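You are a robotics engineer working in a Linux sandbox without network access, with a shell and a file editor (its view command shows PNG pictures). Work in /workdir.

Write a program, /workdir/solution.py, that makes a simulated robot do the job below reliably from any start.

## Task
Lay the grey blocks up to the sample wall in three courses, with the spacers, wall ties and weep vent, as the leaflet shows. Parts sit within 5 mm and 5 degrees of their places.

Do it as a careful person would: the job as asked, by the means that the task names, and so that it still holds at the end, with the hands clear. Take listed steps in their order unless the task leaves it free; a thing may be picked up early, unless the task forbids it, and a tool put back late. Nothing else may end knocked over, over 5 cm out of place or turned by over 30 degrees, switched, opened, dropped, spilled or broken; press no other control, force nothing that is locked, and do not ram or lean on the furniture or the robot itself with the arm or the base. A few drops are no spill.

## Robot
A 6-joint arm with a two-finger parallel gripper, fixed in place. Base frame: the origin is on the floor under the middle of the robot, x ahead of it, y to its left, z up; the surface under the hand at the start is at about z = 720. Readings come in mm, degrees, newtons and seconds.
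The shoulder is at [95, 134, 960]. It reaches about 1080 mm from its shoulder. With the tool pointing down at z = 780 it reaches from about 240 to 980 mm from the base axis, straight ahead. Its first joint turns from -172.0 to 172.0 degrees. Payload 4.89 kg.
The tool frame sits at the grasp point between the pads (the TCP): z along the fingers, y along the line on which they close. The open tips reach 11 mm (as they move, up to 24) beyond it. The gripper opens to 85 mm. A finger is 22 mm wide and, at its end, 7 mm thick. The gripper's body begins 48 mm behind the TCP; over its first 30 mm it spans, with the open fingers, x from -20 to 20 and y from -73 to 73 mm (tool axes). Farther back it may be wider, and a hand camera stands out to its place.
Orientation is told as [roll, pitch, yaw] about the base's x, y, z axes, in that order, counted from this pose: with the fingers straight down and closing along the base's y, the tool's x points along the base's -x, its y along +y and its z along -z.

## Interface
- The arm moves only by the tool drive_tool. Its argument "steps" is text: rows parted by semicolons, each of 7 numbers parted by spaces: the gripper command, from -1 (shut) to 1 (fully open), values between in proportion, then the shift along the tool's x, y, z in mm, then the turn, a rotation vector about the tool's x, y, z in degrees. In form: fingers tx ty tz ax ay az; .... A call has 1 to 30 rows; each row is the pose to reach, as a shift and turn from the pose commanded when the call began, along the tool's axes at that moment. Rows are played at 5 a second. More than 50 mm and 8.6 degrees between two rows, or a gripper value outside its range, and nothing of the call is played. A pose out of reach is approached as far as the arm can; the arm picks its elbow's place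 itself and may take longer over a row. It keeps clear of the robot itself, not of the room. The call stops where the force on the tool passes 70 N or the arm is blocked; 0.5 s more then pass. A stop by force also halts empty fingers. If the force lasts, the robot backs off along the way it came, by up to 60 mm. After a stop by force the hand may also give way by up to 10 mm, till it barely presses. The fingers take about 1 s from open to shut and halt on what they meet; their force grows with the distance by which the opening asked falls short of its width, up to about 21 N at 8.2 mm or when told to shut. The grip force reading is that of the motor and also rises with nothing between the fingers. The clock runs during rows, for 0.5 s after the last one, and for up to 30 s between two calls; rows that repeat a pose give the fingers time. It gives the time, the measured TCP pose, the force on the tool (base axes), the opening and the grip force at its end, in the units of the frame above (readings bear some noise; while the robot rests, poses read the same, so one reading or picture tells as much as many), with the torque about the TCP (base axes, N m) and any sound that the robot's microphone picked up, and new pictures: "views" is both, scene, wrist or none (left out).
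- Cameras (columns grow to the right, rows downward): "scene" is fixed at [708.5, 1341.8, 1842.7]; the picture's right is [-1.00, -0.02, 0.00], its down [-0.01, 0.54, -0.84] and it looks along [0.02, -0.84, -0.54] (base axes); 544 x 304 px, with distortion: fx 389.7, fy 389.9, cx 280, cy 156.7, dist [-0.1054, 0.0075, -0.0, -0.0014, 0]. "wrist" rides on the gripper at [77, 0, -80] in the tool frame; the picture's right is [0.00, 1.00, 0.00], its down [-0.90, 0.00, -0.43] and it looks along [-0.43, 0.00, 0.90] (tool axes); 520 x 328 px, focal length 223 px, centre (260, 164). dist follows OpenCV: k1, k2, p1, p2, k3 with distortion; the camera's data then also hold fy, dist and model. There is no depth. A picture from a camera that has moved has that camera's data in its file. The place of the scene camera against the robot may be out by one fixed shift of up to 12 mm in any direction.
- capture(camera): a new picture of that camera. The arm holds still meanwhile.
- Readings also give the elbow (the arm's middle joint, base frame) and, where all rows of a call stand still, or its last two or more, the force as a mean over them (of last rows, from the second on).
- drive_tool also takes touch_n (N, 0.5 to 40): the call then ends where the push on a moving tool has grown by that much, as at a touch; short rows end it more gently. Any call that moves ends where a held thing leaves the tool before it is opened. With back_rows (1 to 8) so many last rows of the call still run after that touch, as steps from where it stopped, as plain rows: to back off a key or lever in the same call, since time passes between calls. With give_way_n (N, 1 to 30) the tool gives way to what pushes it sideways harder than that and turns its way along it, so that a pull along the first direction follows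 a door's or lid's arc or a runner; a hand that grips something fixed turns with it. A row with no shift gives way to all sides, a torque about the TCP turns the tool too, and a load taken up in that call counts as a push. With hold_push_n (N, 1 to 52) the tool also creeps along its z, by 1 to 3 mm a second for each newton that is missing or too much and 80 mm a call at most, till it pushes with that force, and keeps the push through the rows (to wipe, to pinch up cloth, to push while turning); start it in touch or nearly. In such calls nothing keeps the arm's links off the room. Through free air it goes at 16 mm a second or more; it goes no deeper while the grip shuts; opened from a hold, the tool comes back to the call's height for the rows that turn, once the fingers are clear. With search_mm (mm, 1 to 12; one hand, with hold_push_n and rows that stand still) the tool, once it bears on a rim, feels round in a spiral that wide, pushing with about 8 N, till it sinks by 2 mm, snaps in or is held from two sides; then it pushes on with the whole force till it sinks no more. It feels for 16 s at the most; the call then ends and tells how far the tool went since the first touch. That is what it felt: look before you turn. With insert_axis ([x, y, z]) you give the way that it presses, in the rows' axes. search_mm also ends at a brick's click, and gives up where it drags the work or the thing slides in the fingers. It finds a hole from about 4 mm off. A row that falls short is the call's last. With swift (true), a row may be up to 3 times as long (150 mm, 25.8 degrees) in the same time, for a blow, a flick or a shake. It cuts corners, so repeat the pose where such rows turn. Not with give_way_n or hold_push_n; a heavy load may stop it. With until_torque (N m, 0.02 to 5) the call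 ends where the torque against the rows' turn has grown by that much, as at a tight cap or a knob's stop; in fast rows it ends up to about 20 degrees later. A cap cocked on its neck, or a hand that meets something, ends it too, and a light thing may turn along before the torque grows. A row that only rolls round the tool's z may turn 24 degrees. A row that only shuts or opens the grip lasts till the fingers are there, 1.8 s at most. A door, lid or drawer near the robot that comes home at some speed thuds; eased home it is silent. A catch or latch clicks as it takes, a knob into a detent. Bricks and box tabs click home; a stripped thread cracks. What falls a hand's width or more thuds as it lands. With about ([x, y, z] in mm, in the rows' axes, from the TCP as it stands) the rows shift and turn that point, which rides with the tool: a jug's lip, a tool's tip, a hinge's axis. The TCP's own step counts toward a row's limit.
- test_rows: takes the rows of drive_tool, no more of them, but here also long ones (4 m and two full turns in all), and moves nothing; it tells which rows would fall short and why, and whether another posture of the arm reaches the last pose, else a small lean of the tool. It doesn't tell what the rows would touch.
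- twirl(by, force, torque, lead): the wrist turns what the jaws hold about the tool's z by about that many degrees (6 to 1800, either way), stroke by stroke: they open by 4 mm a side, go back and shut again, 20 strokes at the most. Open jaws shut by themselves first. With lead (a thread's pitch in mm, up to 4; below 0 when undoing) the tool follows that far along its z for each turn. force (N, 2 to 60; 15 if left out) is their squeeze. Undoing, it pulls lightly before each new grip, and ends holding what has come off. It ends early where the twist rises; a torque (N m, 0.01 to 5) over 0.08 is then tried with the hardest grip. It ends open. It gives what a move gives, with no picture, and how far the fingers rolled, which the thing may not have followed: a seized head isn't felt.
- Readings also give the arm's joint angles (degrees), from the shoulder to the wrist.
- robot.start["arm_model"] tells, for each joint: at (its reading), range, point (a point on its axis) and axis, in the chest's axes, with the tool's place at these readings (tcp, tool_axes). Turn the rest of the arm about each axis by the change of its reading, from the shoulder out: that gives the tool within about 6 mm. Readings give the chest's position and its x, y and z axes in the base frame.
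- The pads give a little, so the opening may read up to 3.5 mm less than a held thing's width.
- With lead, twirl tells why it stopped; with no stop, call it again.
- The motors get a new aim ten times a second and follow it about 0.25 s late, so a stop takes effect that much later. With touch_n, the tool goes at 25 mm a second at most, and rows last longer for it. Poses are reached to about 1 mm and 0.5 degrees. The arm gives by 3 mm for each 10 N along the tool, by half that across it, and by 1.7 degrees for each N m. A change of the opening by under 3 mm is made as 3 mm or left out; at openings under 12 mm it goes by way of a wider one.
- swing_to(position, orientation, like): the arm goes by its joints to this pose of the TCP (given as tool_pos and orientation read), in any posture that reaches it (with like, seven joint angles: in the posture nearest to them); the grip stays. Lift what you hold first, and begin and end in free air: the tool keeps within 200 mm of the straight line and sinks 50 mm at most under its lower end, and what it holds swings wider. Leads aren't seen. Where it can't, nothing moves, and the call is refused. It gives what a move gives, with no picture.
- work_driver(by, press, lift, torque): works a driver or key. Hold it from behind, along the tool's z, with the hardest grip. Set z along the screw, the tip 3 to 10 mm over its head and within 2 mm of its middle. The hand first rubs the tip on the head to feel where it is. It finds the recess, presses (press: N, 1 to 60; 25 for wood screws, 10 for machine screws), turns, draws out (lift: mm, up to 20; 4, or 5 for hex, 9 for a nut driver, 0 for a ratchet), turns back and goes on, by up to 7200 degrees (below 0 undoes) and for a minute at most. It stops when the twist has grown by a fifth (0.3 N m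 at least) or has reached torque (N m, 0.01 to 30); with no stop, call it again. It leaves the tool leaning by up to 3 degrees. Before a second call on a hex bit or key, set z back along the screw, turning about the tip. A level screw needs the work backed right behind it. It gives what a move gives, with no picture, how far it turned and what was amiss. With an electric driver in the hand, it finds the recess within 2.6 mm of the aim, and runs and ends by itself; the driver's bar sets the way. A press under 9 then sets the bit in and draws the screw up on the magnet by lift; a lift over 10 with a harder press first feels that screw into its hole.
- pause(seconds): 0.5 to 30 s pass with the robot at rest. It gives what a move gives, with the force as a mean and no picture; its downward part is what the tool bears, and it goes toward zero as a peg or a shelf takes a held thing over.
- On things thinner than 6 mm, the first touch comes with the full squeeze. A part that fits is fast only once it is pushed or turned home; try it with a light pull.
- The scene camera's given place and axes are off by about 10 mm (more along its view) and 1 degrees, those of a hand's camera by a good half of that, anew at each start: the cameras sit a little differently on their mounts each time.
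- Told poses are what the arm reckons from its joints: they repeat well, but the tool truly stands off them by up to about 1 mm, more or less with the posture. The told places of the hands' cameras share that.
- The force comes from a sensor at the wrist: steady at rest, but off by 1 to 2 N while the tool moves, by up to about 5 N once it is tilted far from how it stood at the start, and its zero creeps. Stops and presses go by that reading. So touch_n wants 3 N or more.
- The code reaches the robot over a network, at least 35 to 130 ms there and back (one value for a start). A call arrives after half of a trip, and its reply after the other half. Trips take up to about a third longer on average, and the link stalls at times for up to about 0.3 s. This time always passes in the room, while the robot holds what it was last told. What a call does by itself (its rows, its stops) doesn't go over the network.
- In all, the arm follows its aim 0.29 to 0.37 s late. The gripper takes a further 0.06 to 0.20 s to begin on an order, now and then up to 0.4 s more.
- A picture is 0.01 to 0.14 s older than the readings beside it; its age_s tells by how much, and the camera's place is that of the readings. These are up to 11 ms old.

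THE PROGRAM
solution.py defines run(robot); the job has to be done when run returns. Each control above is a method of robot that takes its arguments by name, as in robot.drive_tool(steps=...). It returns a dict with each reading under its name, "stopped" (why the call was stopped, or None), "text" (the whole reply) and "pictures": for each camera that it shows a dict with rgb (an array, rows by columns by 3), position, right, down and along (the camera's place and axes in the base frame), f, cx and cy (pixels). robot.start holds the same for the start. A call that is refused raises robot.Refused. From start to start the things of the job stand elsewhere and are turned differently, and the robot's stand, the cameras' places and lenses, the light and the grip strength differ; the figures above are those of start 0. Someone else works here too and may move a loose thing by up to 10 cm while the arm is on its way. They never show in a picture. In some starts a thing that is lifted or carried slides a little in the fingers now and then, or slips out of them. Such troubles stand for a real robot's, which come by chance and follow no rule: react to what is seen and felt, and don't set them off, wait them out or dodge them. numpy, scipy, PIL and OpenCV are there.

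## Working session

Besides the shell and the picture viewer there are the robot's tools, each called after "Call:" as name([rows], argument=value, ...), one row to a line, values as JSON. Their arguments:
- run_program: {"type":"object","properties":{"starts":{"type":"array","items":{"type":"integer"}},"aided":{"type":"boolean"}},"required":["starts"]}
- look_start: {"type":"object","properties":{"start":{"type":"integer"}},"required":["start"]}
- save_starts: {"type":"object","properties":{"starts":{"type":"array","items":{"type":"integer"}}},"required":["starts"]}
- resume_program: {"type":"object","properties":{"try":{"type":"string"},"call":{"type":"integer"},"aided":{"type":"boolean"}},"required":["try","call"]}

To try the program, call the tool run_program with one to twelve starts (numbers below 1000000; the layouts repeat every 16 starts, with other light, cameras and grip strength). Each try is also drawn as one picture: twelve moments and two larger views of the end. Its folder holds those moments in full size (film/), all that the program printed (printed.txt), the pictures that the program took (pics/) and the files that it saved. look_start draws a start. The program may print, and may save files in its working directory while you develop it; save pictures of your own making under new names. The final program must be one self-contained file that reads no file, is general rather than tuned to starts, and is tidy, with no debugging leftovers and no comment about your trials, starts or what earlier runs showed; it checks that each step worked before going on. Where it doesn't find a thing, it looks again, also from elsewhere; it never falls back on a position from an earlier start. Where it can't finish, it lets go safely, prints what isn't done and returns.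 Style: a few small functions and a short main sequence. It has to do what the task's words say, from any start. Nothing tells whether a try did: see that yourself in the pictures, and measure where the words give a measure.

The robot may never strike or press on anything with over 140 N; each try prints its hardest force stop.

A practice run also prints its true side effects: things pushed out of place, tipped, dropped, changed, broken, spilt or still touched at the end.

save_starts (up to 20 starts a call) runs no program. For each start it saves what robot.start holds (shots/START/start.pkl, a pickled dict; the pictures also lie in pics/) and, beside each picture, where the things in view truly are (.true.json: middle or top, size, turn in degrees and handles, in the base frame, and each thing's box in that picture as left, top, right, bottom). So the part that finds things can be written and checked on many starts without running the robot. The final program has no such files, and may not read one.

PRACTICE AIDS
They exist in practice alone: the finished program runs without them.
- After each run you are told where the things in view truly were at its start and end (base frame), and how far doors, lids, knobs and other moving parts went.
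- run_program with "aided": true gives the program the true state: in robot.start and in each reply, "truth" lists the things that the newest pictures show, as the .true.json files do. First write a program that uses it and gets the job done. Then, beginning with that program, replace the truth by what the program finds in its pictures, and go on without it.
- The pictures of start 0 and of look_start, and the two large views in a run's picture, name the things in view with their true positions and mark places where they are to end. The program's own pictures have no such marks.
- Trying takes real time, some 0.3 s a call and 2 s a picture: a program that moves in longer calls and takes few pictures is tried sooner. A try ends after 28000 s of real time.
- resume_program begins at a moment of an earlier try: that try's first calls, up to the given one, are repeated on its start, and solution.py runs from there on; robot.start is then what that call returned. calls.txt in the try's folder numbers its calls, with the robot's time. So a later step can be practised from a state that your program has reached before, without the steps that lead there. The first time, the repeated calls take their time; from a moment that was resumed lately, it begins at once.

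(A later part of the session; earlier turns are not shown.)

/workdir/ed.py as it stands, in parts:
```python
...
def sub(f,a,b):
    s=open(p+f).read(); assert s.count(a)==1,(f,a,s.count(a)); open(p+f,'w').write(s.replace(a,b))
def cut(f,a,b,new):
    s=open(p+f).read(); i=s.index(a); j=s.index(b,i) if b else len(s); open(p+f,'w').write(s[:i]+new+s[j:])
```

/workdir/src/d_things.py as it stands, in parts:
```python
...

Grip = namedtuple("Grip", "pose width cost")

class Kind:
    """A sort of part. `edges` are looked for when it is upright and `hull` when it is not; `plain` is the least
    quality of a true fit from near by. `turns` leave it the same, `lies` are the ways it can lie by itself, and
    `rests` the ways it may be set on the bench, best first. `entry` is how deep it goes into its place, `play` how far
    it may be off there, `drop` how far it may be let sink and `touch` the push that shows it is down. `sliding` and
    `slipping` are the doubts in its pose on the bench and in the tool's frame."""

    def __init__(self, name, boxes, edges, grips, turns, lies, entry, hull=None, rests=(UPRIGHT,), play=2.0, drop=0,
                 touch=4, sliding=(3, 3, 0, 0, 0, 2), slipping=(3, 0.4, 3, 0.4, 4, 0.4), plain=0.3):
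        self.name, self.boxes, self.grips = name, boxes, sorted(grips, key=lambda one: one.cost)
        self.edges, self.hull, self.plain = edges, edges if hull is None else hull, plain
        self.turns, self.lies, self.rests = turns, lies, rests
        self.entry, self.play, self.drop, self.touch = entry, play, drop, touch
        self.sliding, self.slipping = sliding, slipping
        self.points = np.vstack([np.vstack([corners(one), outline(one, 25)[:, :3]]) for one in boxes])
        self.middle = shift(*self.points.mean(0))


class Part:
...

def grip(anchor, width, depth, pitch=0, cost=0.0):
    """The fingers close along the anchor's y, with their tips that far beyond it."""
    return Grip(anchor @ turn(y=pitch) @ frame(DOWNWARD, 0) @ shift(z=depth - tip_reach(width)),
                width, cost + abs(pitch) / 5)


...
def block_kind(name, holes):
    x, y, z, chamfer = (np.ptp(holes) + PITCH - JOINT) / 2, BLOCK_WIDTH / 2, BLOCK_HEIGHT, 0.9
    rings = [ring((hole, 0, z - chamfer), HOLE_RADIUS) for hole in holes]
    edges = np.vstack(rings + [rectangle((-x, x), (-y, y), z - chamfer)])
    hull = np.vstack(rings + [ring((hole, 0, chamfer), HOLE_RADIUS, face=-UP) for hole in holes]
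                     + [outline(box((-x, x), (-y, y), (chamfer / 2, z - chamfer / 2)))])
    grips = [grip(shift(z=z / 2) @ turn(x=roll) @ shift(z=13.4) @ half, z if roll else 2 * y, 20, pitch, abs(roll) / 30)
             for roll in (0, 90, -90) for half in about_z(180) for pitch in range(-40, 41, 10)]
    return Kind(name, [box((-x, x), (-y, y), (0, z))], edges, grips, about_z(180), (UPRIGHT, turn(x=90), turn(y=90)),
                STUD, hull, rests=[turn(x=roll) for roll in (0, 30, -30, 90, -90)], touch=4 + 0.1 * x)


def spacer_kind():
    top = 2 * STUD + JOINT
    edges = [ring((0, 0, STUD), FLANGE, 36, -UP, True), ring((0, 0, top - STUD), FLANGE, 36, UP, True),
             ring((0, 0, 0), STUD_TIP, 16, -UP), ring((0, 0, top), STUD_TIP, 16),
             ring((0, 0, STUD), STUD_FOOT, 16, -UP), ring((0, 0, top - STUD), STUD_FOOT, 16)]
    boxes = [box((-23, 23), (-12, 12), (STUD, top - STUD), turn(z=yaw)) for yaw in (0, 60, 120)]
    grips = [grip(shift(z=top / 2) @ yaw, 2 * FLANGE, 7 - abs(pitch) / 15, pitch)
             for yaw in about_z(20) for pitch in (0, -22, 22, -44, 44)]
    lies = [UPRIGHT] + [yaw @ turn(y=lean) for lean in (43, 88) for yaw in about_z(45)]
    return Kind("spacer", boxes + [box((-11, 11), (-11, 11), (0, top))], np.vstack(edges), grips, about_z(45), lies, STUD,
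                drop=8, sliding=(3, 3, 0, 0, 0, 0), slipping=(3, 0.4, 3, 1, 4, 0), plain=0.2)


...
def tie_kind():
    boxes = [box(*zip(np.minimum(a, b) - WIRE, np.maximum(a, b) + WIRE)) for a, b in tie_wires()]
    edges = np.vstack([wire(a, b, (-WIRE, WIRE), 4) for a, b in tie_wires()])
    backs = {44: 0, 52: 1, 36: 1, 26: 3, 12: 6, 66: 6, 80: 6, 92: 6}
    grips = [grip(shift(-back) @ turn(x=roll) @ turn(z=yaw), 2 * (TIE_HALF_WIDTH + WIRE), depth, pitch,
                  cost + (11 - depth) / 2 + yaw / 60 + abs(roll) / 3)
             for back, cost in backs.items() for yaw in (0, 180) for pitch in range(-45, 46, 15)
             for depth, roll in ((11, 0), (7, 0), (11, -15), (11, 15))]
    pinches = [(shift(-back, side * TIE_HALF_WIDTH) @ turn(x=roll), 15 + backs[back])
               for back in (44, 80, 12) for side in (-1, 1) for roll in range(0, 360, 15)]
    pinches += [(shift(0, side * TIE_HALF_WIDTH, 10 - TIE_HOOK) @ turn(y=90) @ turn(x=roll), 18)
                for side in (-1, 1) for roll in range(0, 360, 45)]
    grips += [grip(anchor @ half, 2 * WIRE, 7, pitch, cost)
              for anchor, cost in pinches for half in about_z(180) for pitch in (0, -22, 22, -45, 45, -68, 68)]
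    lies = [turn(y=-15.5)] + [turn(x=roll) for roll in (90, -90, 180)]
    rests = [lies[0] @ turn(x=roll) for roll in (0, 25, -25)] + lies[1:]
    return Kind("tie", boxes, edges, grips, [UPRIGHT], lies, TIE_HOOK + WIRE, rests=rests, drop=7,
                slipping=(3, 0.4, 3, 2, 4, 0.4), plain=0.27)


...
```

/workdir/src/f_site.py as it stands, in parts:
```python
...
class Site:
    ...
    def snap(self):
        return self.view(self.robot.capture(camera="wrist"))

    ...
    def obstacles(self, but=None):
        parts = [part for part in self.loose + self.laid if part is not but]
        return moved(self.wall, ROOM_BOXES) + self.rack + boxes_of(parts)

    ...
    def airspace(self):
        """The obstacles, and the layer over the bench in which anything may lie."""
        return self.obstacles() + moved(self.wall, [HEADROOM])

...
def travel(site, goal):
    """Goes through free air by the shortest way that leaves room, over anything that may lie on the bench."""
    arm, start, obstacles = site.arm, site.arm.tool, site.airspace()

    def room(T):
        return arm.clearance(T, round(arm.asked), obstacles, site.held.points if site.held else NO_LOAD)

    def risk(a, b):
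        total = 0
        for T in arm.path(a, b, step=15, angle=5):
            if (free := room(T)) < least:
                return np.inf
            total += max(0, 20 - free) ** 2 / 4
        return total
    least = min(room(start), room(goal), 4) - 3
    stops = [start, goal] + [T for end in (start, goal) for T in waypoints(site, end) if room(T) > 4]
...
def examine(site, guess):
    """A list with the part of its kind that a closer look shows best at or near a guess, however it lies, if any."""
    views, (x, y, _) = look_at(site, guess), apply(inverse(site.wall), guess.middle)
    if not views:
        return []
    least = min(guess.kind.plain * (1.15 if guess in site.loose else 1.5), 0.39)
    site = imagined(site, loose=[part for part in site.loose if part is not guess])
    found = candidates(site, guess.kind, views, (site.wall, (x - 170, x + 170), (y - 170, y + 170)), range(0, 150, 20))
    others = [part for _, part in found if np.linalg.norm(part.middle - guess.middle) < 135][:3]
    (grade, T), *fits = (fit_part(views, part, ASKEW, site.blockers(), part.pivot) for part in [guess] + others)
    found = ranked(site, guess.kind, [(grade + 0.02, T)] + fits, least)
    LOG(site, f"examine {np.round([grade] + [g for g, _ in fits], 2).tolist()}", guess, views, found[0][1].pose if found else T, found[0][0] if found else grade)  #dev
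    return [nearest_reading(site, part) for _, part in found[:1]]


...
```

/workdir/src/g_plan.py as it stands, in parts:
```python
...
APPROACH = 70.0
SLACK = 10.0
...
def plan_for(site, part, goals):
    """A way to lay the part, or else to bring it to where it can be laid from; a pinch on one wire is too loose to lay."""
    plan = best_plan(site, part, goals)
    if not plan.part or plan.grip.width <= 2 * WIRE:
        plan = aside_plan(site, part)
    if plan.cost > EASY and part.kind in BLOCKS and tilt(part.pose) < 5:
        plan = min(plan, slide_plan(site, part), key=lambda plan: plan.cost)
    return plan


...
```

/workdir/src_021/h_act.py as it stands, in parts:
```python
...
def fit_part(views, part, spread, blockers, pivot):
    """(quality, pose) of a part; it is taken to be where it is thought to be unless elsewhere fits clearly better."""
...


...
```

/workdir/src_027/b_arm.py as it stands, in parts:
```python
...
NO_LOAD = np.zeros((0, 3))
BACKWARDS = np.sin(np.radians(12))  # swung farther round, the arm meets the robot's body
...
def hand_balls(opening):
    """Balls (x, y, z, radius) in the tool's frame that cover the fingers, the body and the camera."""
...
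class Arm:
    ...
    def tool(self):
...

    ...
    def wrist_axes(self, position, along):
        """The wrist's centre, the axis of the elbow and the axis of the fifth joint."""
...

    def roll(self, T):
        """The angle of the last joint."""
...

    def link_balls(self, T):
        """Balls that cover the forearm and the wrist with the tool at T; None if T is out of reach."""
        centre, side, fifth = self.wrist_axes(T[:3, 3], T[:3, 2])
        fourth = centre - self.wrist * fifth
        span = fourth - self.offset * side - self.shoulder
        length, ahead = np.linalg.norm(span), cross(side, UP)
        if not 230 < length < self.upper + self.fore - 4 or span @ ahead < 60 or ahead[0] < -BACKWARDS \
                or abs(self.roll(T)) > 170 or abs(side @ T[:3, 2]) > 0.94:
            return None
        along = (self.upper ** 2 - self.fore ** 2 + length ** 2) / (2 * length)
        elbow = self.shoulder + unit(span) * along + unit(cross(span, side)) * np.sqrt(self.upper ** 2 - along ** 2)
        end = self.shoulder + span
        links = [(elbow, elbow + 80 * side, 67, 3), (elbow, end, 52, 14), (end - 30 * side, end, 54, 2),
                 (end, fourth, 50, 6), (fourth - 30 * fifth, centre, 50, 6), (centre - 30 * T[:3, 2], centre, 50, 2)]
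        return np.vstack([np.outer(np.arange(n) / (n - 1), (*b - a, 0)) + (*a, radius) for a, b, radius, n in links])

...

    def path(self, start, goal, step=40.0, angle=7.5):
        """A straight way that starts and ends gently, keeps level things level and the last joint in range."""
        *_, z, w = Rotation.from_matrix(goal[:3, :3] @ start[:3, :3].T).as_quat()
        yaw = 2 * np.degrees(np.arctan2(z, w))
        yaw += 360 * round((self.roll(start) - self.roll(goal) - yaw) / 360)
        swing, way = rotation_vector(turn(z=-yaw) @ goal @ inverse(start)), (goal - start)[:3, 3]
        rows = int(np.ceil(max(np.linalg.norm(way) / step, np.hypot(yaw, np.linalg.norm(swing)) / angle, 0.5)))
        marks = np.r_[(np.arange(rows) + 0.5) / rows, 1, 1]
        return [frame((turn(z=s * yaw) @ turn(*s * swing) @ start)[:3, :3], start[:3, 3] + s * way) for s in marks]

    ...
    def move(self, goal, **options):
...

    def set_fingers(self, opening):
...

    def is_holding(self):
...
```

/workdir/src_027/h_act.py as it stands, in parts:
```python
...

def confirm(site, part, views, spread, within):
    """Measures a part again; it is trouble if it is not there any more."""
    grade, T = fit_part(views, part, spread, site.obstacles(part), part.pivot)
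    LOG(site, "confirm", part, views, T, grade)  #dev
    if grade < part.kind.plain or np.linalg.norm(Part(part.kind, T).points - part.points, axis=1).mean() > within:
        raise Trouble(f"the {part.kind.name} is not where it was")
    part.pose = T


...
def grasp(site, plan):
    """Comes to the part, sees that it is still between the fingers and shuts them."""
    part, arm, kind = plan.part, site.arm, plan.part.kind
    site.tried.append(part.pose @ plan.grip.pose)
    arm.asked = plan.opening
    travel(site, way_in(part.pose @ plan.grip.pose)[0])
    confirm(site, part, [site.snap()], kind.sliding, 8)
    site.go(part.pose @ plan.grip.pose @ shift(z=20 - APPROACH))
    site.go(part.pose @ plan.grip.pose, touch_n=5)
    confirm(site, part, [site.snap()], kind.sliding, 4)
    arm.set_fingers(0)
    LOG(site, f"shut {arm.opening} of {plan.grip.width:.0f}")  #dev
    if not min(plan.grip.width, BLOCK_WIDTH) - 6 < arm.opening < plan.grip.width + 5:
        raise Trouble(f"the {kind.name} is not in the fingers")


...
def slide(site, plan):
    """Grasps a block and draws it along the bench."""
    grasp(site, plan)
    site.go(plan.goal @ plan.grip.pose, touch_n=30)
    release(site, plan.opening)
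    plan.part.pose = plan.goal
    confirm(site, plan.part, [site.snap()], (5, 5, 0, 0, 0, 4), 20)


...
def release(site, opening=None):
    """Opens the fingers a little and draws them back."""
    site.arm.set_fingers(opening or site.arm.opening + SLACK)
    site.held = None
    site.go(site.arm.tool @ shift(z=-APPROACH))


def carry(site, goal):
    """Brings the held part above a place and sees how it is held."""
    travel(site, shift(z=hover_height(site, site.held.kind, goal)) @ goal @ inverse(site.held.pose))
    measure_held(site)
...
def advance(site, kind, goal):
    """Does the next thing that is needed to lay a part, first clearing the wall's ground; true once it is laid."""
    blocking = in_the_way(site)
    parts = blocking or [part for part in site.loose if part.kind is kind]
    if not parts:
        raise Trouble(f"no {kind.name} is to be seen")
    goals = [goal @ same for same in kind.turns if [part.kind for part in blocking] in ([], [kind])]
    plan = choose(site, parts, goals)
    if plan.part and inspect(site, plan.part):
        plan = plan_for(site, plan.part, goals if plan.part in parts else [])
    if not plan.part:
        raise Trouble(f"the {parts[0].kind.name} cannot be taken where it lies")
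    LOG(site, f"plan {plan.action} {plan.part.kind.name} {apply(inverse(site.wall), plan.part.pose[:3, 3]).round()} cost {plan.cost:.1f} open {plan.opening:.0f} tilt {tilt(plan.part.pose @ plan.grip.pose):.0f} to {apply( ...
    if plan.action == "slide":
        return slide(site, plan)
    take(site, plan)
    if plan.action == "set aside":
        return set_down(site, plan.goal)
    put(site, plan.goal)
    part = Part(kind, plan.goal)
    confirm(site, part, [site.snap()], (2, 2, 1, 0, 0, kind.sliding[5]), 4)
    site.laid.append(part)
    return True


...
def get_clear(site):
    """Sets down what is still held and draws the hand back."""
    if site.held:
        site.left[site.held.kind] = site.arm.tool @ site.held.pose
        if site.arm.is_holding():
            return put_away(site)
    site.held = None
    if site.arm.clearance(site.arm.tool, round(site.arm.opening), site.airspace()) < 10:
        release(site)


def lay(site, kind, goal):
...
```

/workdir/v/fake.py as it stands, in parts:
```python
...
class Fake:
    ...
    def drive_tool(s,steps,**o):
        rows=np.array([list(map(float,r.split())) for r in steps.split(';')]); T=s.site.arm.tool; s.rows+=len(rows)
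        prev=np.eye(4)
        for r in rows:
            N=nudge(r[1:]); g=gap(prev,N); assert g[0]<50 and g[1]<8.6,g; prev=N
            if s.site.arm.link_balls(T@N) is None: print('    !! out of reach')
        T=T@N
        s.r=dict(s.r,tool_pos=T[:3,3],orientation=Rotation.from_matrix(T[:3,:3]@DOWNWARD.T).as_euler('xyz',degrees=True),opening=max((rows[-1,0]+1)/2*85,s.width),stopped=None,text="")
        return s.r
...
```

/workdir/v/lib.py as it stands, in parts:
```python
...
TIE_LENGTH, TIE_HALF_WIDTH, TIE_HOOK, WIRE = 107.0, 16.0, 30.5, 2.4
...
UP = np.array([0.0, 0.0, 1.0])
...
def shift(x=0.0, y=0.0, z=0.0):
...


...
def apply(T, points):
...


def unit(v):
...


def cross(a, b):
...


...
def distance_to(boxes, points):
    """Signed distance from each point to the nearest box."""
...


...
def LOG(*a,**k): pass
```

View /workdir/v/a.png

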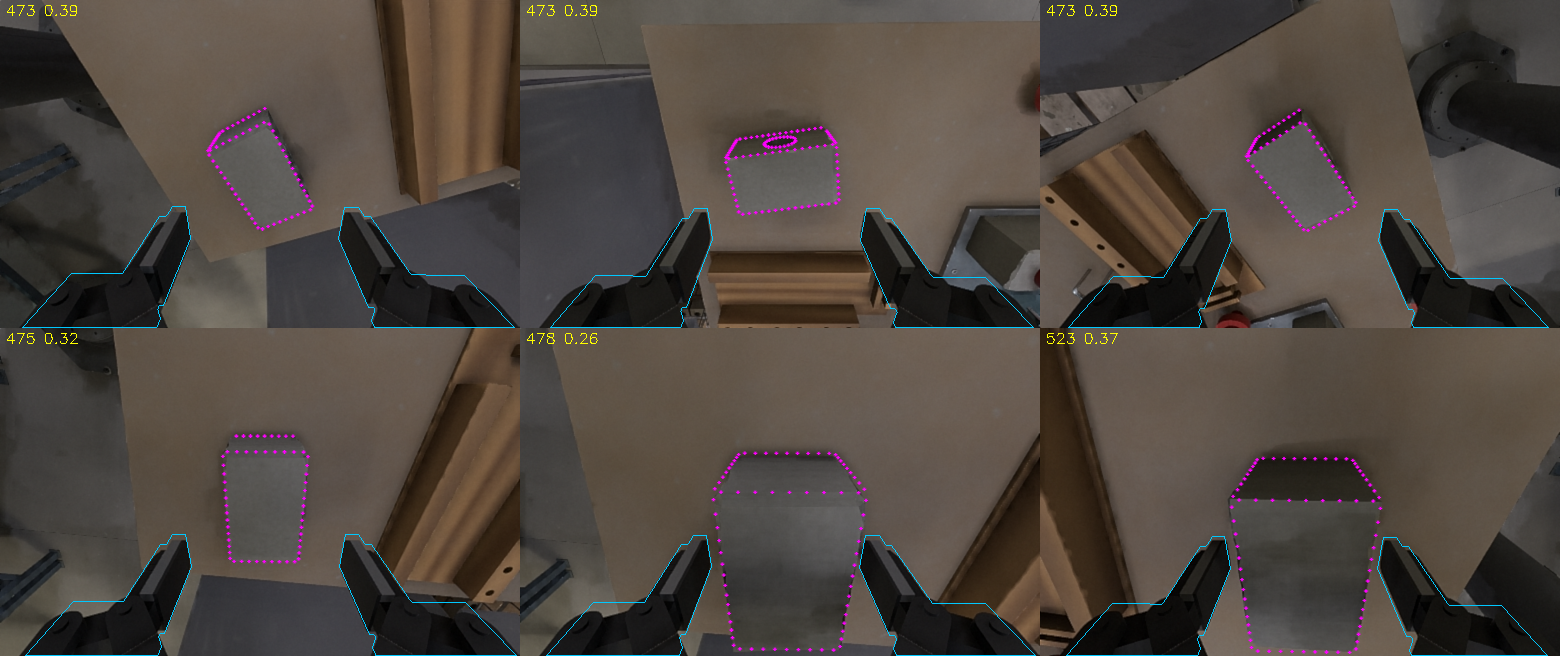

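```bash
cd /workdir && python3 - <<'EOF'
from ed import *
cut('b_arm.py','    def link_balls(self, T):','    def path(self','''    def links(self, T):
        """With the tool at T: how far the arm is from the limits of its reach, of its joints and of the robot's body
        (below 0 if beyond them), and balls that cover the forearm and the wrist."""
        centre, side, fifth = self.wrist_axes(T[:3, 3], T[:3, 2])
        fourth = centre - self.wrist * fifth
        span = fourth - self.offset * side - self.shoulder
        length, ahead = np.linalg.norm(span), cross(side, UP)
        spare = min(length - 230, self.upper + self.fore - 4 - length, span @ ahead - 60, 300 * (ahead[0] + BACKWARDS),
                    170 - abs(self.roll(T)), 100 * (0.76 - abs(side @ T[:3, 2])),
                    max(np.hypot(*centre[:2]) - 420, -100 * (0.64 + T[2, 2])))
        along = min((self.upper ** 2 - self.fore ** 2 + length ** 2) / (2 * length), self.upper)
        elbow = self.shoulder + unit(span) * along + unit(cross(span, side)) * np.sqrt(self.upper ** 2 - along ** 2)
        end = self.shoulder + span
        tubes = [(elbow, elbow + 80 * side, 67, 3), (elbow, end, 52, 14), (end - 30 * side, end, 54, 2),
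                 (end, fourth, 50, 6), (fourth - 30 * fifth, centre, 50, 6), (centre - 30 * T[:3, 2], centre, 50, 2)]
        return spare, np.vstack([np.outer(np.arange(n) / (n - 1), (*b - a, 0)) + (*a, radius) for a, b, radius, n in tubes])

    def clearance(self, T, opening, obstacles, load=NO_LOAD, least_spare=0):
        """The room round the arm, the hand and the points that it carries, with the tool at T."""
        spare, links = self.links(T)
        if spare < least_spare:
            return -np.inf
        hand = hand_balls(opening)
        room = distance_to(obstacles, np.vstack([apply(T, load), apply(T, hand[:, :3]), links[:, :3]]))
        return (room - np.concatenate([np.zeros(len(load)), hand[:, 3], links[:, 3]])).min()

''')
sub('f_site.py','''    arm, start, obstacles = site.arm, site.arm.tool, site.airspace()

    def room(T):
        return arm.clearance(T, round(arm.asked), obstacles, site.held.points if site.held else NO_LOAD)
''','''    arm, start, obstacles = site.arm, site.arm.tool, site.airspace()
    spare = min(arm.links(start)[0], arm.links(goal)[0], 1) - 1

    def room(T):
        return arm.clearance(T, round(arm.asked), obstacles, site.held.points if site.held else NO_LOAD, spare)
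''')
sub('h_act.py','''    site.held = None
    if site.arm.clearance(site.arm.tool, round(site.arm.opening), site.airspace()) < 10:
        release(site)
''','''    site.held = None
    if arm.clearance(arm.tool, round(arm.opening), site.airspace()) < 10:
        arm.set_fingers(arm.opening + SLACK)
        arm.move(arm.tool @ shift(z=-APPROACH))
    if arm.tool[2, 3] < site.wall[2, 3] + 250:
        arm.move(shift(z=50) @ arm.tool)
''')
sub('h_act.py','''    if site.held:
        site.left[site.held.kind] = site.arm.tool @ site.held.pose
        if site.arm.is_holding():
''','''    arm = site.arm
    if site.held:
        site.left[site.held.kind] = arm.tool @ site.held.pose
        if arm.is_holding():
''')
# firm grips
sub('d_things.py','Grip = namedtuple("Grip", "pose width cost")','Grip = namedtuple("Grip", "pose width cost is_firm", defaults=(True,))')
sub('d_things.py','def grip(anchor, width, depth, pitch=0, cost=0.0):','def grip(anchor, width, depth, pitch=0, cost=0.0, is_firm=True):')
sub('d_things.py','width, cost + abs(pitch) / 5)','width, cost + abs(pitch) / 5, is_firm)')
sub('d_things.py','''                  cost + (11 - depth) / 2 + yaw / 60 + abs(roll) / 3)''','''                  cost + extra + yaw / 60, depth > 10 and not roll)''')
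sub('d_things.py','''for depth, roll in ((11, 0), (7, 0), (11, -15), (11, 15))]''','''for depth, roll, extra in ((15, 0, 0), (11, 0, 1.5), (7, 0, 8), (11, -15, 9), (11, 15, 9))]''')
sub('d_things.py','grip(anchor @ half, 2 * WIRE, 7, pitch, cost)','grip(anchor @ half, 2 * WIRE, 7, pitch, cost, False)')
sub('g_plan.py','''; a pinch on one wire is too loose to lay."""''',''' with a firm grip."""''')
sub('g_plan.py','''    if not plan.part or plan.grip.width <= 2 * WIRE:
''','''    if not (plan.part and plan.grip.is_firm):
''')
# thresholds
sub('d_things.py','''slipping=(3, 0.4, 3, 0.4, 4, 0.4), plain=0.3):''','''slipping=(3, 0.4, 3, 0.4, 4, 0.4), plain=0.3, sure=0.39):''')
sub('d_things.py','''self.edges, self.hull, self.plain = edges, edges if hull is None else hull, plain''','''self.edges, self.hull, self.plain, self.sure = edges, edges if hull is None else hull, plain, sure''')
sub('d_things.py','''touch=4 + 0.1 * x)''','''touch=4 + 0.1 * x, sure=0.32)''')
sub('d_things.py','''plain=0.2)''','''plain=0.2, sure=0.28)''')
sub('d_things.py','''`plain` is the least
    quality of a true fit from near by.''','''`plain` is the least
    quality of a true fit from near by, `sure` the most of a false one.''')
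sub('f_site.py','''    least = min(guess.kind.plain * (1.15 if guess in site.loose else 1.5), 0.39)
''','''    least = guess.kind.plain if guess in site.loose else guess.kind.sure
''')
sub('h_act.py','def confirm(site, part, views, spread, within):','def confirm(site, part, spread, within, strictness=1.0):')
sub('h_act.py','''    grade, T = fit_part(views, part, spread, site.obstacles(part), part.pivot)
    LOG(site, "confirm", part, views, T, grade)  #dev
    if grade < part.kind.plain or np.linalg.norm(Part(part.kind, T).points - part.points, axis=1).mean() > within:
''','''    views = [site.snap()]
    grade, T = fit_part(views, part, spread, site.obstacles(part), part.pivot)
    LOG(site, "confirm", part, views, T, grade)  #dev
    off = np.linalg.norm(Part(part.kind, T).points - part.points, axis=1).mean()
    if grade < strictness * part.kind.plain or off > within:
''')
sub('h_act.py','confirm(site, part, [site.snap()], kind.sliding, 8)','confirm(site, part, kind.sliding, 8, 0.85)')
sub('h_act.py','confirm(site, part, [site.snap()], kind.sliding, 4)','confirm(site, part, kind.sliding, 4, 0.7)')
sub('h_act.py','confirm(site, plan.part, [site.snap()], (5','confirm(site, plan.part, (5')
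sub('h_act.py','confirm(site, part, [site.snap()], (2','confirm(site, part, (2')
EOF
./build.sh dev; cd v; sed -i 's/s.site.arm.link_balls(T@N) is None/s.site.arm.links(T@N)[0]<-1/' fake.py; export OMP_NUM_THREADS=1
(python3 mc2.py tie "turn(x=90)" 8 | cut -c1-200;python3 mc2.py tie "turn(x=180)" 3 | cut -c1-200; python3 mc2.py vent "turn(x=90)" 6 | cut -c1-200; python3 mc2.py block "turn(x=90)" 6 | cut -c1-200; timeout 300 python3 mc.py 4 0 10 11 13 14 15 ) > m2.txt 2>&1 &  timeout 570 python3 mc.py 4 0 0 1 2 3 4 5 6 7 8 9 > m1.txt 2>&1; wait; cat m2.txt m1.txt | grep  "laid\|look\|FAIL\|tie\|step\|!!\|Error" | cut -c1-170
```

```text
1601 ../solution.py
0 tie step 7 at [  56. -149.] gap 25: set aside c24 w5 t30>61 lay c4 w37 t16>0 3s
1 tie step 16 at [-324.  298.] gap 52: NONE 0s
2 tie step 8 at [-226. -171.] gap 30: set aside c25 w5 t45>47 lay c5 w37 t16>0 4s
3 tie step 7 at [-331.  289.] gap 75: NONE 0s
4 tie step 16 at [ 115. -100.] gap 25: set aside c29 w5 t37>57 lay c4 w37 t16>0 5s
5 tie step 8 at [-309.  207.] gap 50: set aside c29 w5 t37>57 lay c4 w37 t16>0 3s
6 tie step 8 at [-411. -132.] gap 126: set aside c24 w5 t30>61 lay c4 w37 t16>0 3s
7 tie step 7 at [-307.  -36.] gap 47: set aside c25 w5 t45>47 lay c4 w37 t16>0 4s
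0 tie step 7 at [  61. -148.] gap 34: set aside c41 w5 t22>68 set aside c19 w5 t0>0 set aside c19 w5 t0>0 set aside c19 w5 t0>0 set aside c19 w5 t0>0 LOOP 71s
1 tie step 16 at [-329.  298.] gap 66: NONE 0s
2 tie step 8 at [  44. -136.] gap 9: set aside c41 w5 t22>68 set aside c29 w5 t37>57 lay c4 w37 t16>0 22s
0 vent step 2 at [ 83. -98.] gap 18: set aside c33 w68 t40>50 lay c1 w7 t0>0 2s
1 vent step 2 at [-356.  250.] gap 20: set aside(block) c14 w56 t30>30 set aside(block) c7 w56 t10>10 set aside(spacer) c4 w50 t0>0 set aside(block) c7 w56 t10>10 set asi
2 vent step 2 at [ 146. -182.] gap 9: set aside c33 w68 t40>50 lay c1 w7 t0>0 3s
3 vent step 2 at [ 108. -136.] gap 12: set aside c29 w68 t0>0 set aside c36 w68 t40>50 lay c1 w7 t0>0 3s
4 vent step 2 at [-305. -105.] gap 21: set aside c41 w68 t20>70 lay c1 w7 t0>0 1s
5 vent step 2 at [370. 233.] gap 19: set aside c43 w68 t20>70 lay c1 w7 t0>0 1s
0 block step 1 at [ 449. -112.] gap 16: set aside c12 w57 t0>60 lay c0 w56 t0>0 2s
1 block step 18 at [-284. -128.] gap 21: set aside c12 w57 t0>60 lay c0 w56 t0>0 2s
2 block step 17 at [336. -35.] gap 7: set aside c12 w57 t0>60 lay c0 w56 t0>0 2s
3 block step 1 at [-338.  110.] gap 41: set aside c11 w57 t10>10 set aside c7 w57 t0>0 set aside c7 w57 t0>0 set aside c7 w57 t0>0 set aside c7 w57 t0>0 LOOP 16s
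4 block step 17 at [-245. -143.] gap 81: set aside c12 w57 t0>60 lay c0 w56 t0>0 2s
5 block step 9 at [-316.  152.] gap 32: set aside c12 w57 t0>60 lay c0 w56 t0>0 2s
   0 set aside tie at [237.  51.  33.] cost 12.9 gripcost 6.0 open 63 tilt 5
   aside tie [ 132. -140.   32.]
   16 set aside tie at [552. 224.  20.] cost 27.3 gripcost 15.0 open 14 tilt 30
   aside tie [ 35. -95.  18.]
   16 set aside tie at [ 35. -95.  18.] cost 25.6 gripcost 15.0 open 31 tilt 45
   aside tie [-90. -98.  32.]
10 laid 19 rows 2215 137s
11 laid 19 rows 1790 26s
13 laid 19 rows 1985 48s
   0 set aside tie at [234.  12.  33.] cost 10.7 gripcost 2.5 open 63 tilt 10
   aside tie [-180.  -98.   32.]
   16 set aside tie at [383. 200.  33.] cost 13.7 gripcost 6.0 open 63 tilt 2
   aside tie [ 30. -98.  32.]
14 laid 19 rows 2042 50s
   7 set aside tie at [394. 301.  32.] cost 14.2 gripcost 7.5 open 63 tilt 15
   aside tie [ 198. -170.   32.]
   8 set aside tie at [249.  21.  33.] cost 20.0 gripcost 7.5 open 63 tilt 15
   aside tie [ 372. -170.   32.]
   16 set aside tie at [246.  96.  33.] cost 24.7 gripcost 13.5 open 63 tilt 14
   aside tie [  12. -170.   32.]
0 laid 19 rows 2337 81s
   8 lay tie at [453.  94.  35.] cost 13.7 gripcost 4.5 open 46 tilt 0
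1 laid 19 rows 1888 38s
   aside tie [-108. -170.   32.]
   8 set aside tie at [492. 137.  47.] cost 18.8 gripcost 7.0 open 63 tilt 11
   aside tie [  42. -170.   32.]
   16 set aside tie at [350. 196.  34.] cost 21.3 gripcost 15.0 open 31 tilt 17
   aside tie [ -12. -170.   32.]
2 laid 19 rows 2184 108s
   8 lay tie at [494. 151.  39.] cost 10.7 gripcost 3.0 open 63 tilt 17
3 laid 19 rows 1858 39s
   16 lay tie at [525. 216.  33.] cost 14.0 gripcost 10.5 open 63 tilt 25
4 laid 19 rows 1851 25s
   16 set aside tie at [498. 101.  36.] cost 10.8 gripcost 6.0 open 63 tilt 1
   aside tie [  12. -170.   32.]
5 laid 19 rows 2056 65s
   16 set aside tie at [442. 134.  36.] cost 22.7 gripcost 15.0 open 21 tilt 4
   aside tie [-30. -98.  32.]
6 laid 19 rows 1893 55s
7 laid 19 rows 1867 34s
   16 set aside tie at [483. 245.  34.] cost 15.1 gripcost 9.0 open 63 tilt 12
   aside tie [ -72. -170.   32.]
8 laid 19 rows 2043 47s
   aside tie [ -12. -170.   32.]
9 laid 19 rows 1960 46s
```

```bash
cd /workdir && ls && wc -l src/*.py && cat build.sh && cat src/a_geom.py src/b_arm.py
```

```text
__pycache__
build.sh
ed.py
inj.sh
pics
runs
shots
solution.py
src
src_010
src_015
src_021
src_026
src_027
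src_old
start0
v
  146 src/a_geom.py
  131 src/b_arm.py
  235 src/c_view.py
  176 src/d_things.py
   16 src/dev_cab.py
   45 src/dev_phys.py
   22 src/dev_probe.py
   41 src/dev_survey.py
  156 src/e_find.py
  245 src/f_site.py
  221 src/g_plan.py
  248 src/h_act.py
   43 src/z_dev.py
 1725 total
#!/bin/bash
# build.sh dev|final
cd /workdir/src
cat [a-h]_*.py > ../v/lib.py; echo 'def LOG(*a,**k): pass' >> ../v/lib.py
if [ "$1" = final ]; then cat [a-h]_*.py | grep -v '#dev$' > ../solution.py
else cat [a-h]_*.py z_dev.py > ../solution.py; fi
python3 -m py_compile ../solution.py && wc -l ../solution.py
"""Builds the block leaf of a cavity wall, step by step as the leaflet shows.

Poses are 4 x 4 matrices in the base frame, in mm. The wall's frame lies on the bench top under the
middle of the row of pegs: x runs along the wall, y towards the sample wall, z up.
"""
import copy
import heapq
import itertools
from collections import namedtuple
from functools import lru_cache

import cv2
import numpy as np
from scipy.ndimage import maximum_filter
from scipy.optimize import least_squares
from scipy.signal import fftconvolve
from scipy.spatial.transform import Rotation

BENCH_Z = 720.0
PLATE = 8.0
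BLOCK_WIDTH, BLOCK_HEIGHT, JOINT = 56.0, 57.15, 9.5
COURSE = BLOCK_HEIGHT + JOINT
PITCH = 101.6
HOLE_RADIUS, STUD, STUD_FOOT, STUD_TIP, FLANGE = 14.85, 14.0, 13.5, 10.4, 25.0
PEGS = PITCH * np.array([-1.5, -0.5, 0.5, 1.5])
BRICK_HOLES = np.array([[x, 183.8, 142.0] for x in (-156.6, -101.6, -46.6, 46.6, 101.6, 156.6)])
BRICK_HOLE_RADIUS = 17.0
BRACKETS = np.array([[-PITCH, 94.7, PLATE + BLOCK_HEIGHT], [PITCH, 94.7, PLATE + BLOCK_HEIGHT],
                     [0.0, 94.7, PLATE + BLOCK_HEIGHT + COURSE]])
TIE_LENGTH, TIE_HALF_WIDTH, TIE_HOOK, WIRE = 107.0, 16.0, 30.5, 2.4
VENT_SIZE = np.array([68.0, 7.0, 62.5])
FULL_OPEN = 85.0
UP = np.array([0.0, 0.0, 1.0])
UPRIGHT = np.eye(4)
DOWNWARD = np.diag([-1.0, 1.0, -1.0])


class Trouble(Exception):
    """A move that did not work; it may be tried again after a fresh look."""


# ---------------------------------------------------------------- geometry

def frame(rotation, position):
    T = np.eye(4)
    T[:3, :3], T[:3, 3] = rotation, position
    return T


def shift(x=0.0, y=0.0, z=0.0):
    return frame(np.eye(3), (x, y, z))


def turn(x=0.0, y=0.0, z=0.0):
    """A turn by a rotation vector, in degrees."""
    return frame(cv2.Rodrigues(np.radians([x, y, z]).astype(float))[0], 0)


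def nudges(rows):
    """Poses from rows of three shifts and a rotation vector."""
    poses = np.tile(np.eye(4), (len(rows), 1, 1))
    poses[:, :3, :3], poses[:, :3, 3] = Rotation.from_rotvec(rows[:, 3:], degrees=True).as_matrix(), rows[:, :3]
    return poses


def nudge(six):
    return nudges(np.array([six], float))[0]


def inverse(T):
    return frame(T[:3, :3].T, -T[:3, :3].T @ T[:3, 3])


def apply(T, points):
    return np.asarray(points, float) @ T[:3, :3].T + T[:3, 3]


def unit(v):
    return v / (np.linalg.norm(v, axis=-1, keepdims=True) + 1e-12)


def cross(a, b):
    return np.array([a[1] * b[2] - a[2] * b[1], a[2] * b[0] - a[0] * b[2], a[0] * b[1] - a[1] * b[0]])


def rotation_vector(T):
    return Rotation.from_matrix(T[:3, :3]).as_rotvec(degrees=True)


def gap(A, B):
    """Distance and angle between two poses."""
    return np.linalg.norm(A[:3, 3] - B[:3, 3]), np.linalg.norm(rotation_vector(inverse(A) @ B))


def heading(T):
    return np.degrees(np.arctan2(T[1, 0], T[0, 0]))


def tilt(T):
    return np.degrees(np.arccos(np.clip(abs(T[2, 2]), 0, 1)))


def circle(count):
    angle = np.linspace(0, 2 * np.pi, count, endpoint=False)
    return np.c_[np.cos(angle), np.sin(angle), 0 * angle]


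def box(x, y, z, T=np.eye(4)):
    """A box as (pose of its middle, half sizes), from its three ranges in the frame T."""
    low, high = np.array([x, y, z], float).T
    return T @ shift(*(low + high) / 2), abs(high - low) / 2


def moved(T, boxes):
    return [(T @ middle, half) for middle, half in boxes]


def corners(one_box):
    middle, half = one_box
    return apply(middle, half * np.array(list(itertools.product((-1, 1), repeat=3))))


def in_box_frames(points, boxes):
    """The points in each box's frame and the boxes' half sizes, indexed by axis, box and point."""
    middles, halves = (np.array(column, np.float32) for column in zip(*boxes))
    axes = middles[:, :3, :3].transpose(2, 0, 1)
    local = axes.reshape(-1, 3) @ np.float32(points).T
    return local.reshape(3, len(boxes), -1) - (axes * middles[:, :3, 3]).sum(2)[..., None], halves.T[..., None]


def distance_to(boxes, points):
    """Signed distance from each point to the nearest box."""
    local, half = in_box_frames(points, boxes)
    out = abs(local) - half
    return (np.sqrt((np.maximum(out, 0) ** 2).sum(0)) + np.minimum(out.max(0), 0)).min(0)


def hidden_by(boxes, points, eye):
    """Which points have a box between them and the eye."""
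    if not boxes or not len(points):
        return np.zeros(len(points), bool)
    start, half = in_box_frames(points + 3 * unit(eye - points), boxes)
    ray = in_box_frames(eye[None], boxes)[0] - start + 1e-9
    a, b = (-half - start) / ray, (half - start) / ray
    enter, leave = np.minimum(a, b).max(0), np.maximum(a, b).min(0)
    return (np.maximum(enter, 0) < np.minimum(leave, 1)).any(0)

# ---------------------------------------------------------------- the arm

NO_LOAD = np.zeros((0, 3))
BACKWARDS = np.sin(np.radians(12))  # swung farther round, the arm meets the robot's body


def tip_reach(opening):
    """How far the fingertips stand beyond the TCP; the linkage pushes them out as they shut."""
    return np.sqrt(57.5 ** 2 - (opening / 2 - 5.7) ** 2) - 33.0


def finger_boxes(opening, margin=0.0):
    tip, inner, m = tip_reach(opening), opening / 2, margin
    return [box((-w - m, w + m), (side * (inner - m), side * (inner + thick + m)), (tip - back, tip - front + m))
            for side in (-1, 1) for w, thick, front, back in ((11, 7, 1, 40), (7, 13, 4, 45), (13, 27, 44, 90))]


@lru_cache
def hand_balls(opening):
    """Balls (x, y, z, radius) in the tool's frame that cover the fingers, the body and the camera."""
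    tip, inner = tip_reach(opening), opening / 2
    layers = [(tip - back, inner + thick, wide) for back, thick, wide in
              ((0, 7, 11), (6, 7.5, 11), (12, 9, 11), (20, 11, 11), (30, 13, 11), (38, 15, 13), (47, 30, 16))]
    layers += [(z, max(outer, inner + 33), 20) for z, outer in ((-40, 44), (-49, 54), (-58, 62), (-70, 62), (-82, 62))]
    fingers = [(x * wide, side * y, z, 0) for z, outer, wide in layers
               for side in (-1, 1) for x in (-1, 0, 1) for y in (inner, (inner + outer) / 2, outer)]
    collar = [(x, y, z, 8) for x, y, _ in 47 * circle(24) for z in (-90, -105, -120)]
    body = [(0, y, -68, 21) for y in (-20, 0, 20)] + [(0, 0, z, 44) for z in range(-125, -280, -25)]
    camera = [(x, y, z, 20) for x, z in ((77, -95), (85, -114), (55, -112)) for y in (-5, 5)]
    return np.array(fingers + collar + body + camera, float)


class Arm:
    """Kinematics and straight moves."""

    def __init__(self, robot):
        self.robot, self.reply, self.asked = robot, robot.start, FULL_OPEN
        model = robot.start["arm_model"]
        point, side = np.array(model["point"]), np.array(model["axis"][1])
        self.shoulder = point[0] + robot.start["chest position"]
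        flat = point - np.outer((point - point[0]) @ side, side)
        self.upper, self.fore = np.linalg.norm(flat[3] - flat[1]), np.linalg.norm(flat[4] - flat[3])
        self.offset = (point[5] - point[0]) @ side
        self.wrist = abs((point[6] - point[5]) @ model["axis"][5])
        self.hand = abs((model["tcp"] - point[5]) @ model["axis"][6])

    @property
    def tool(self):
        rotation = Rotation.from_euler("xyz", self.reply["orientation"], degrees=True).as_matrix()
        return frame(rotation @ DOWNWARD, self.reply["tool_pos"])

    @property
    def opening(self):
        return self.reply["opening"]

    def wrist_axes(self, position, along):
        """The wrist's centre, the axis of the elbow and the axis of the fifth joint."""
        centre = position - self.hand * along
        x, y, _ = centre - self.shoulder
        swing = np.arctan2(y, x) - np.arcsin(min(1, self.offset / np.hypot(x, y)))
        side = np.array([-np.sin(swing), np.cos(swing), 0])
        return centre, side, unit(cross(along, side))

    def roll(self, T):
        """The angle of the last joint."""
        fifth = self.wrist_axes(T[:3, 3], T[:3, 2])[2]
        return np.degrees(np.arctan2(fifth @ T[:3, 1], -fifth @ T[:3, 0]))

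    def links(self, T):
        """With the tool at T: how far the arm is from the limits of its reach, of its joints and of the robot's body
        (below 0 if beyond them), and balls that cover the forearm and the wrist."""
        centre, side, fifth = self.wrist_axes(T[:3, 3], T[:3, 2])
        fourth = centre - self.wrist * fifth
        span = fourth - self.offset * side - self.shoulder
        length, ahead = np.linalg.norm(span), cross(side, UP)
        spare = min(length - 230, self.upper + self.fore - 4 - length, span @ ahead - 60, 300 * (ahead[0] + BACKWARDS),
                    170 - abs(self.roll(T)), 100 * (0.76 - abs(side @ T[:3, 2])),
                    max(np.hypot(*centre[:2]) - 420, -100 * (0.64 + T[2, 2])))
        along = min((self.upper ** 2 - self.fore ** 2 + length ** 2) / (2 * length), self.upper)
        elbow = self.shoulder + unit(span) * along + unit(cross(span, side)) * np.sqrt(self.upper ** 2 - along ** 2)
        end = self.shoulder + span
        tubes = [(elbow, elbow + 80 * side, 67, 3), (elbow, end, 52, 14), (end - 30 * side, end, 54, 2),
                 (end, fourth, 50, 6), (fourth - 30 * fifth, centre, 50, 6), (centre - 30 * T[:3, 2], centre, 50, 2)]
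        return spare, np.vstack([np.outer(np.arange(n) / (n - 1), (*b - a, 0)) + (*a, radius) for a, b, radius, n in tubes])

    def clearance(self, T, opening, obstacles, load=NO_LOAD, least_spare=0):
        """The room round the arm, the hand and the points that it carries, with the tool at T."""
        spare, links = self.links(T)
        if spare < least_spare:
            return -np.inf
        hand = hand_balls(opening)
        room = distance_to(obstacles, np.vstack([apply(T, load), apply(T, hand[:, :3]), links[:, :3]]))
        return (room - np.concatenate([np.zeros(len(load)), hand[:, 3], links[:, 3]])).min()

    def path(self, start, goal, step=40.0, angle=7.5):
        """A straight way that starts and ends gently, keeps level things level and the last joint in range."""
        *_, z, w = Rotation.from_matrix(goal[:3, :3] @ start[:3, :3].T).as_quat()
        yaw = 2 * np.degrees(np.arctan2(z, w))
        yaw += 360 * round((self.roll(start) - self.roll(goal) - yaw) / 360)
        swing, way = rotation_vector(turn(z=-yaw) @ goal @ inverse(start)), (goal - start)[:3, 3]
        rows = int(np.ceil(max(np.linalg.norm(way) / step, np.hypot(yaw, np.linalg.norm(swing)) / angle, 0.5)))
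        marks = np.r_[(np.arange(rows) + 0.5) / rows, 1, 1]
        return [frame((turn(z=s * yaw) @ turn(*s * swing) @ start)[:3, :3], start[:3, 3] + s * way) for s in marks]

    def play(self, poses, **options):
        """Drives through the poses; gives the reason if the robot stopped short."""
        for first in range(0, len(poses), 30):
            here, fingers = inverse(self.tool), 2 * self.asked / FULL_OPEN - 1
            steps = [here @ T for T in poses[first:first + 30]]
            rows = [" ".join(f"{v:.3f}" for v in (fingers, *T[:3, 3], *rotation_vector(T))) for T in steps]
            try:
                self.reply = self.robot.drive_tool(steps="; ".join(rows), **options)
            except self.robot.Refused as refusal:
                return str(refusal)
            if self.reply["stopped"]:
                return self.reply["stopped"]
        is_short = "out of reach" in self.reply["text"] and max(gap(self.tool, poses[-1])) > 3
        return "the arm fell short" if is_short else None

    def move(self, goal, **options):
        return self.play(self.path(self.tool, goal), **options)

    def set_fingers(self, opening):
        self.asked = float(np.clip(opening, 0, FULL_OPEN))
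        self.play([self.tool] * 2)

    def is_holding(self):
        self.set_fingers(0)
        return self.opening > 2
```

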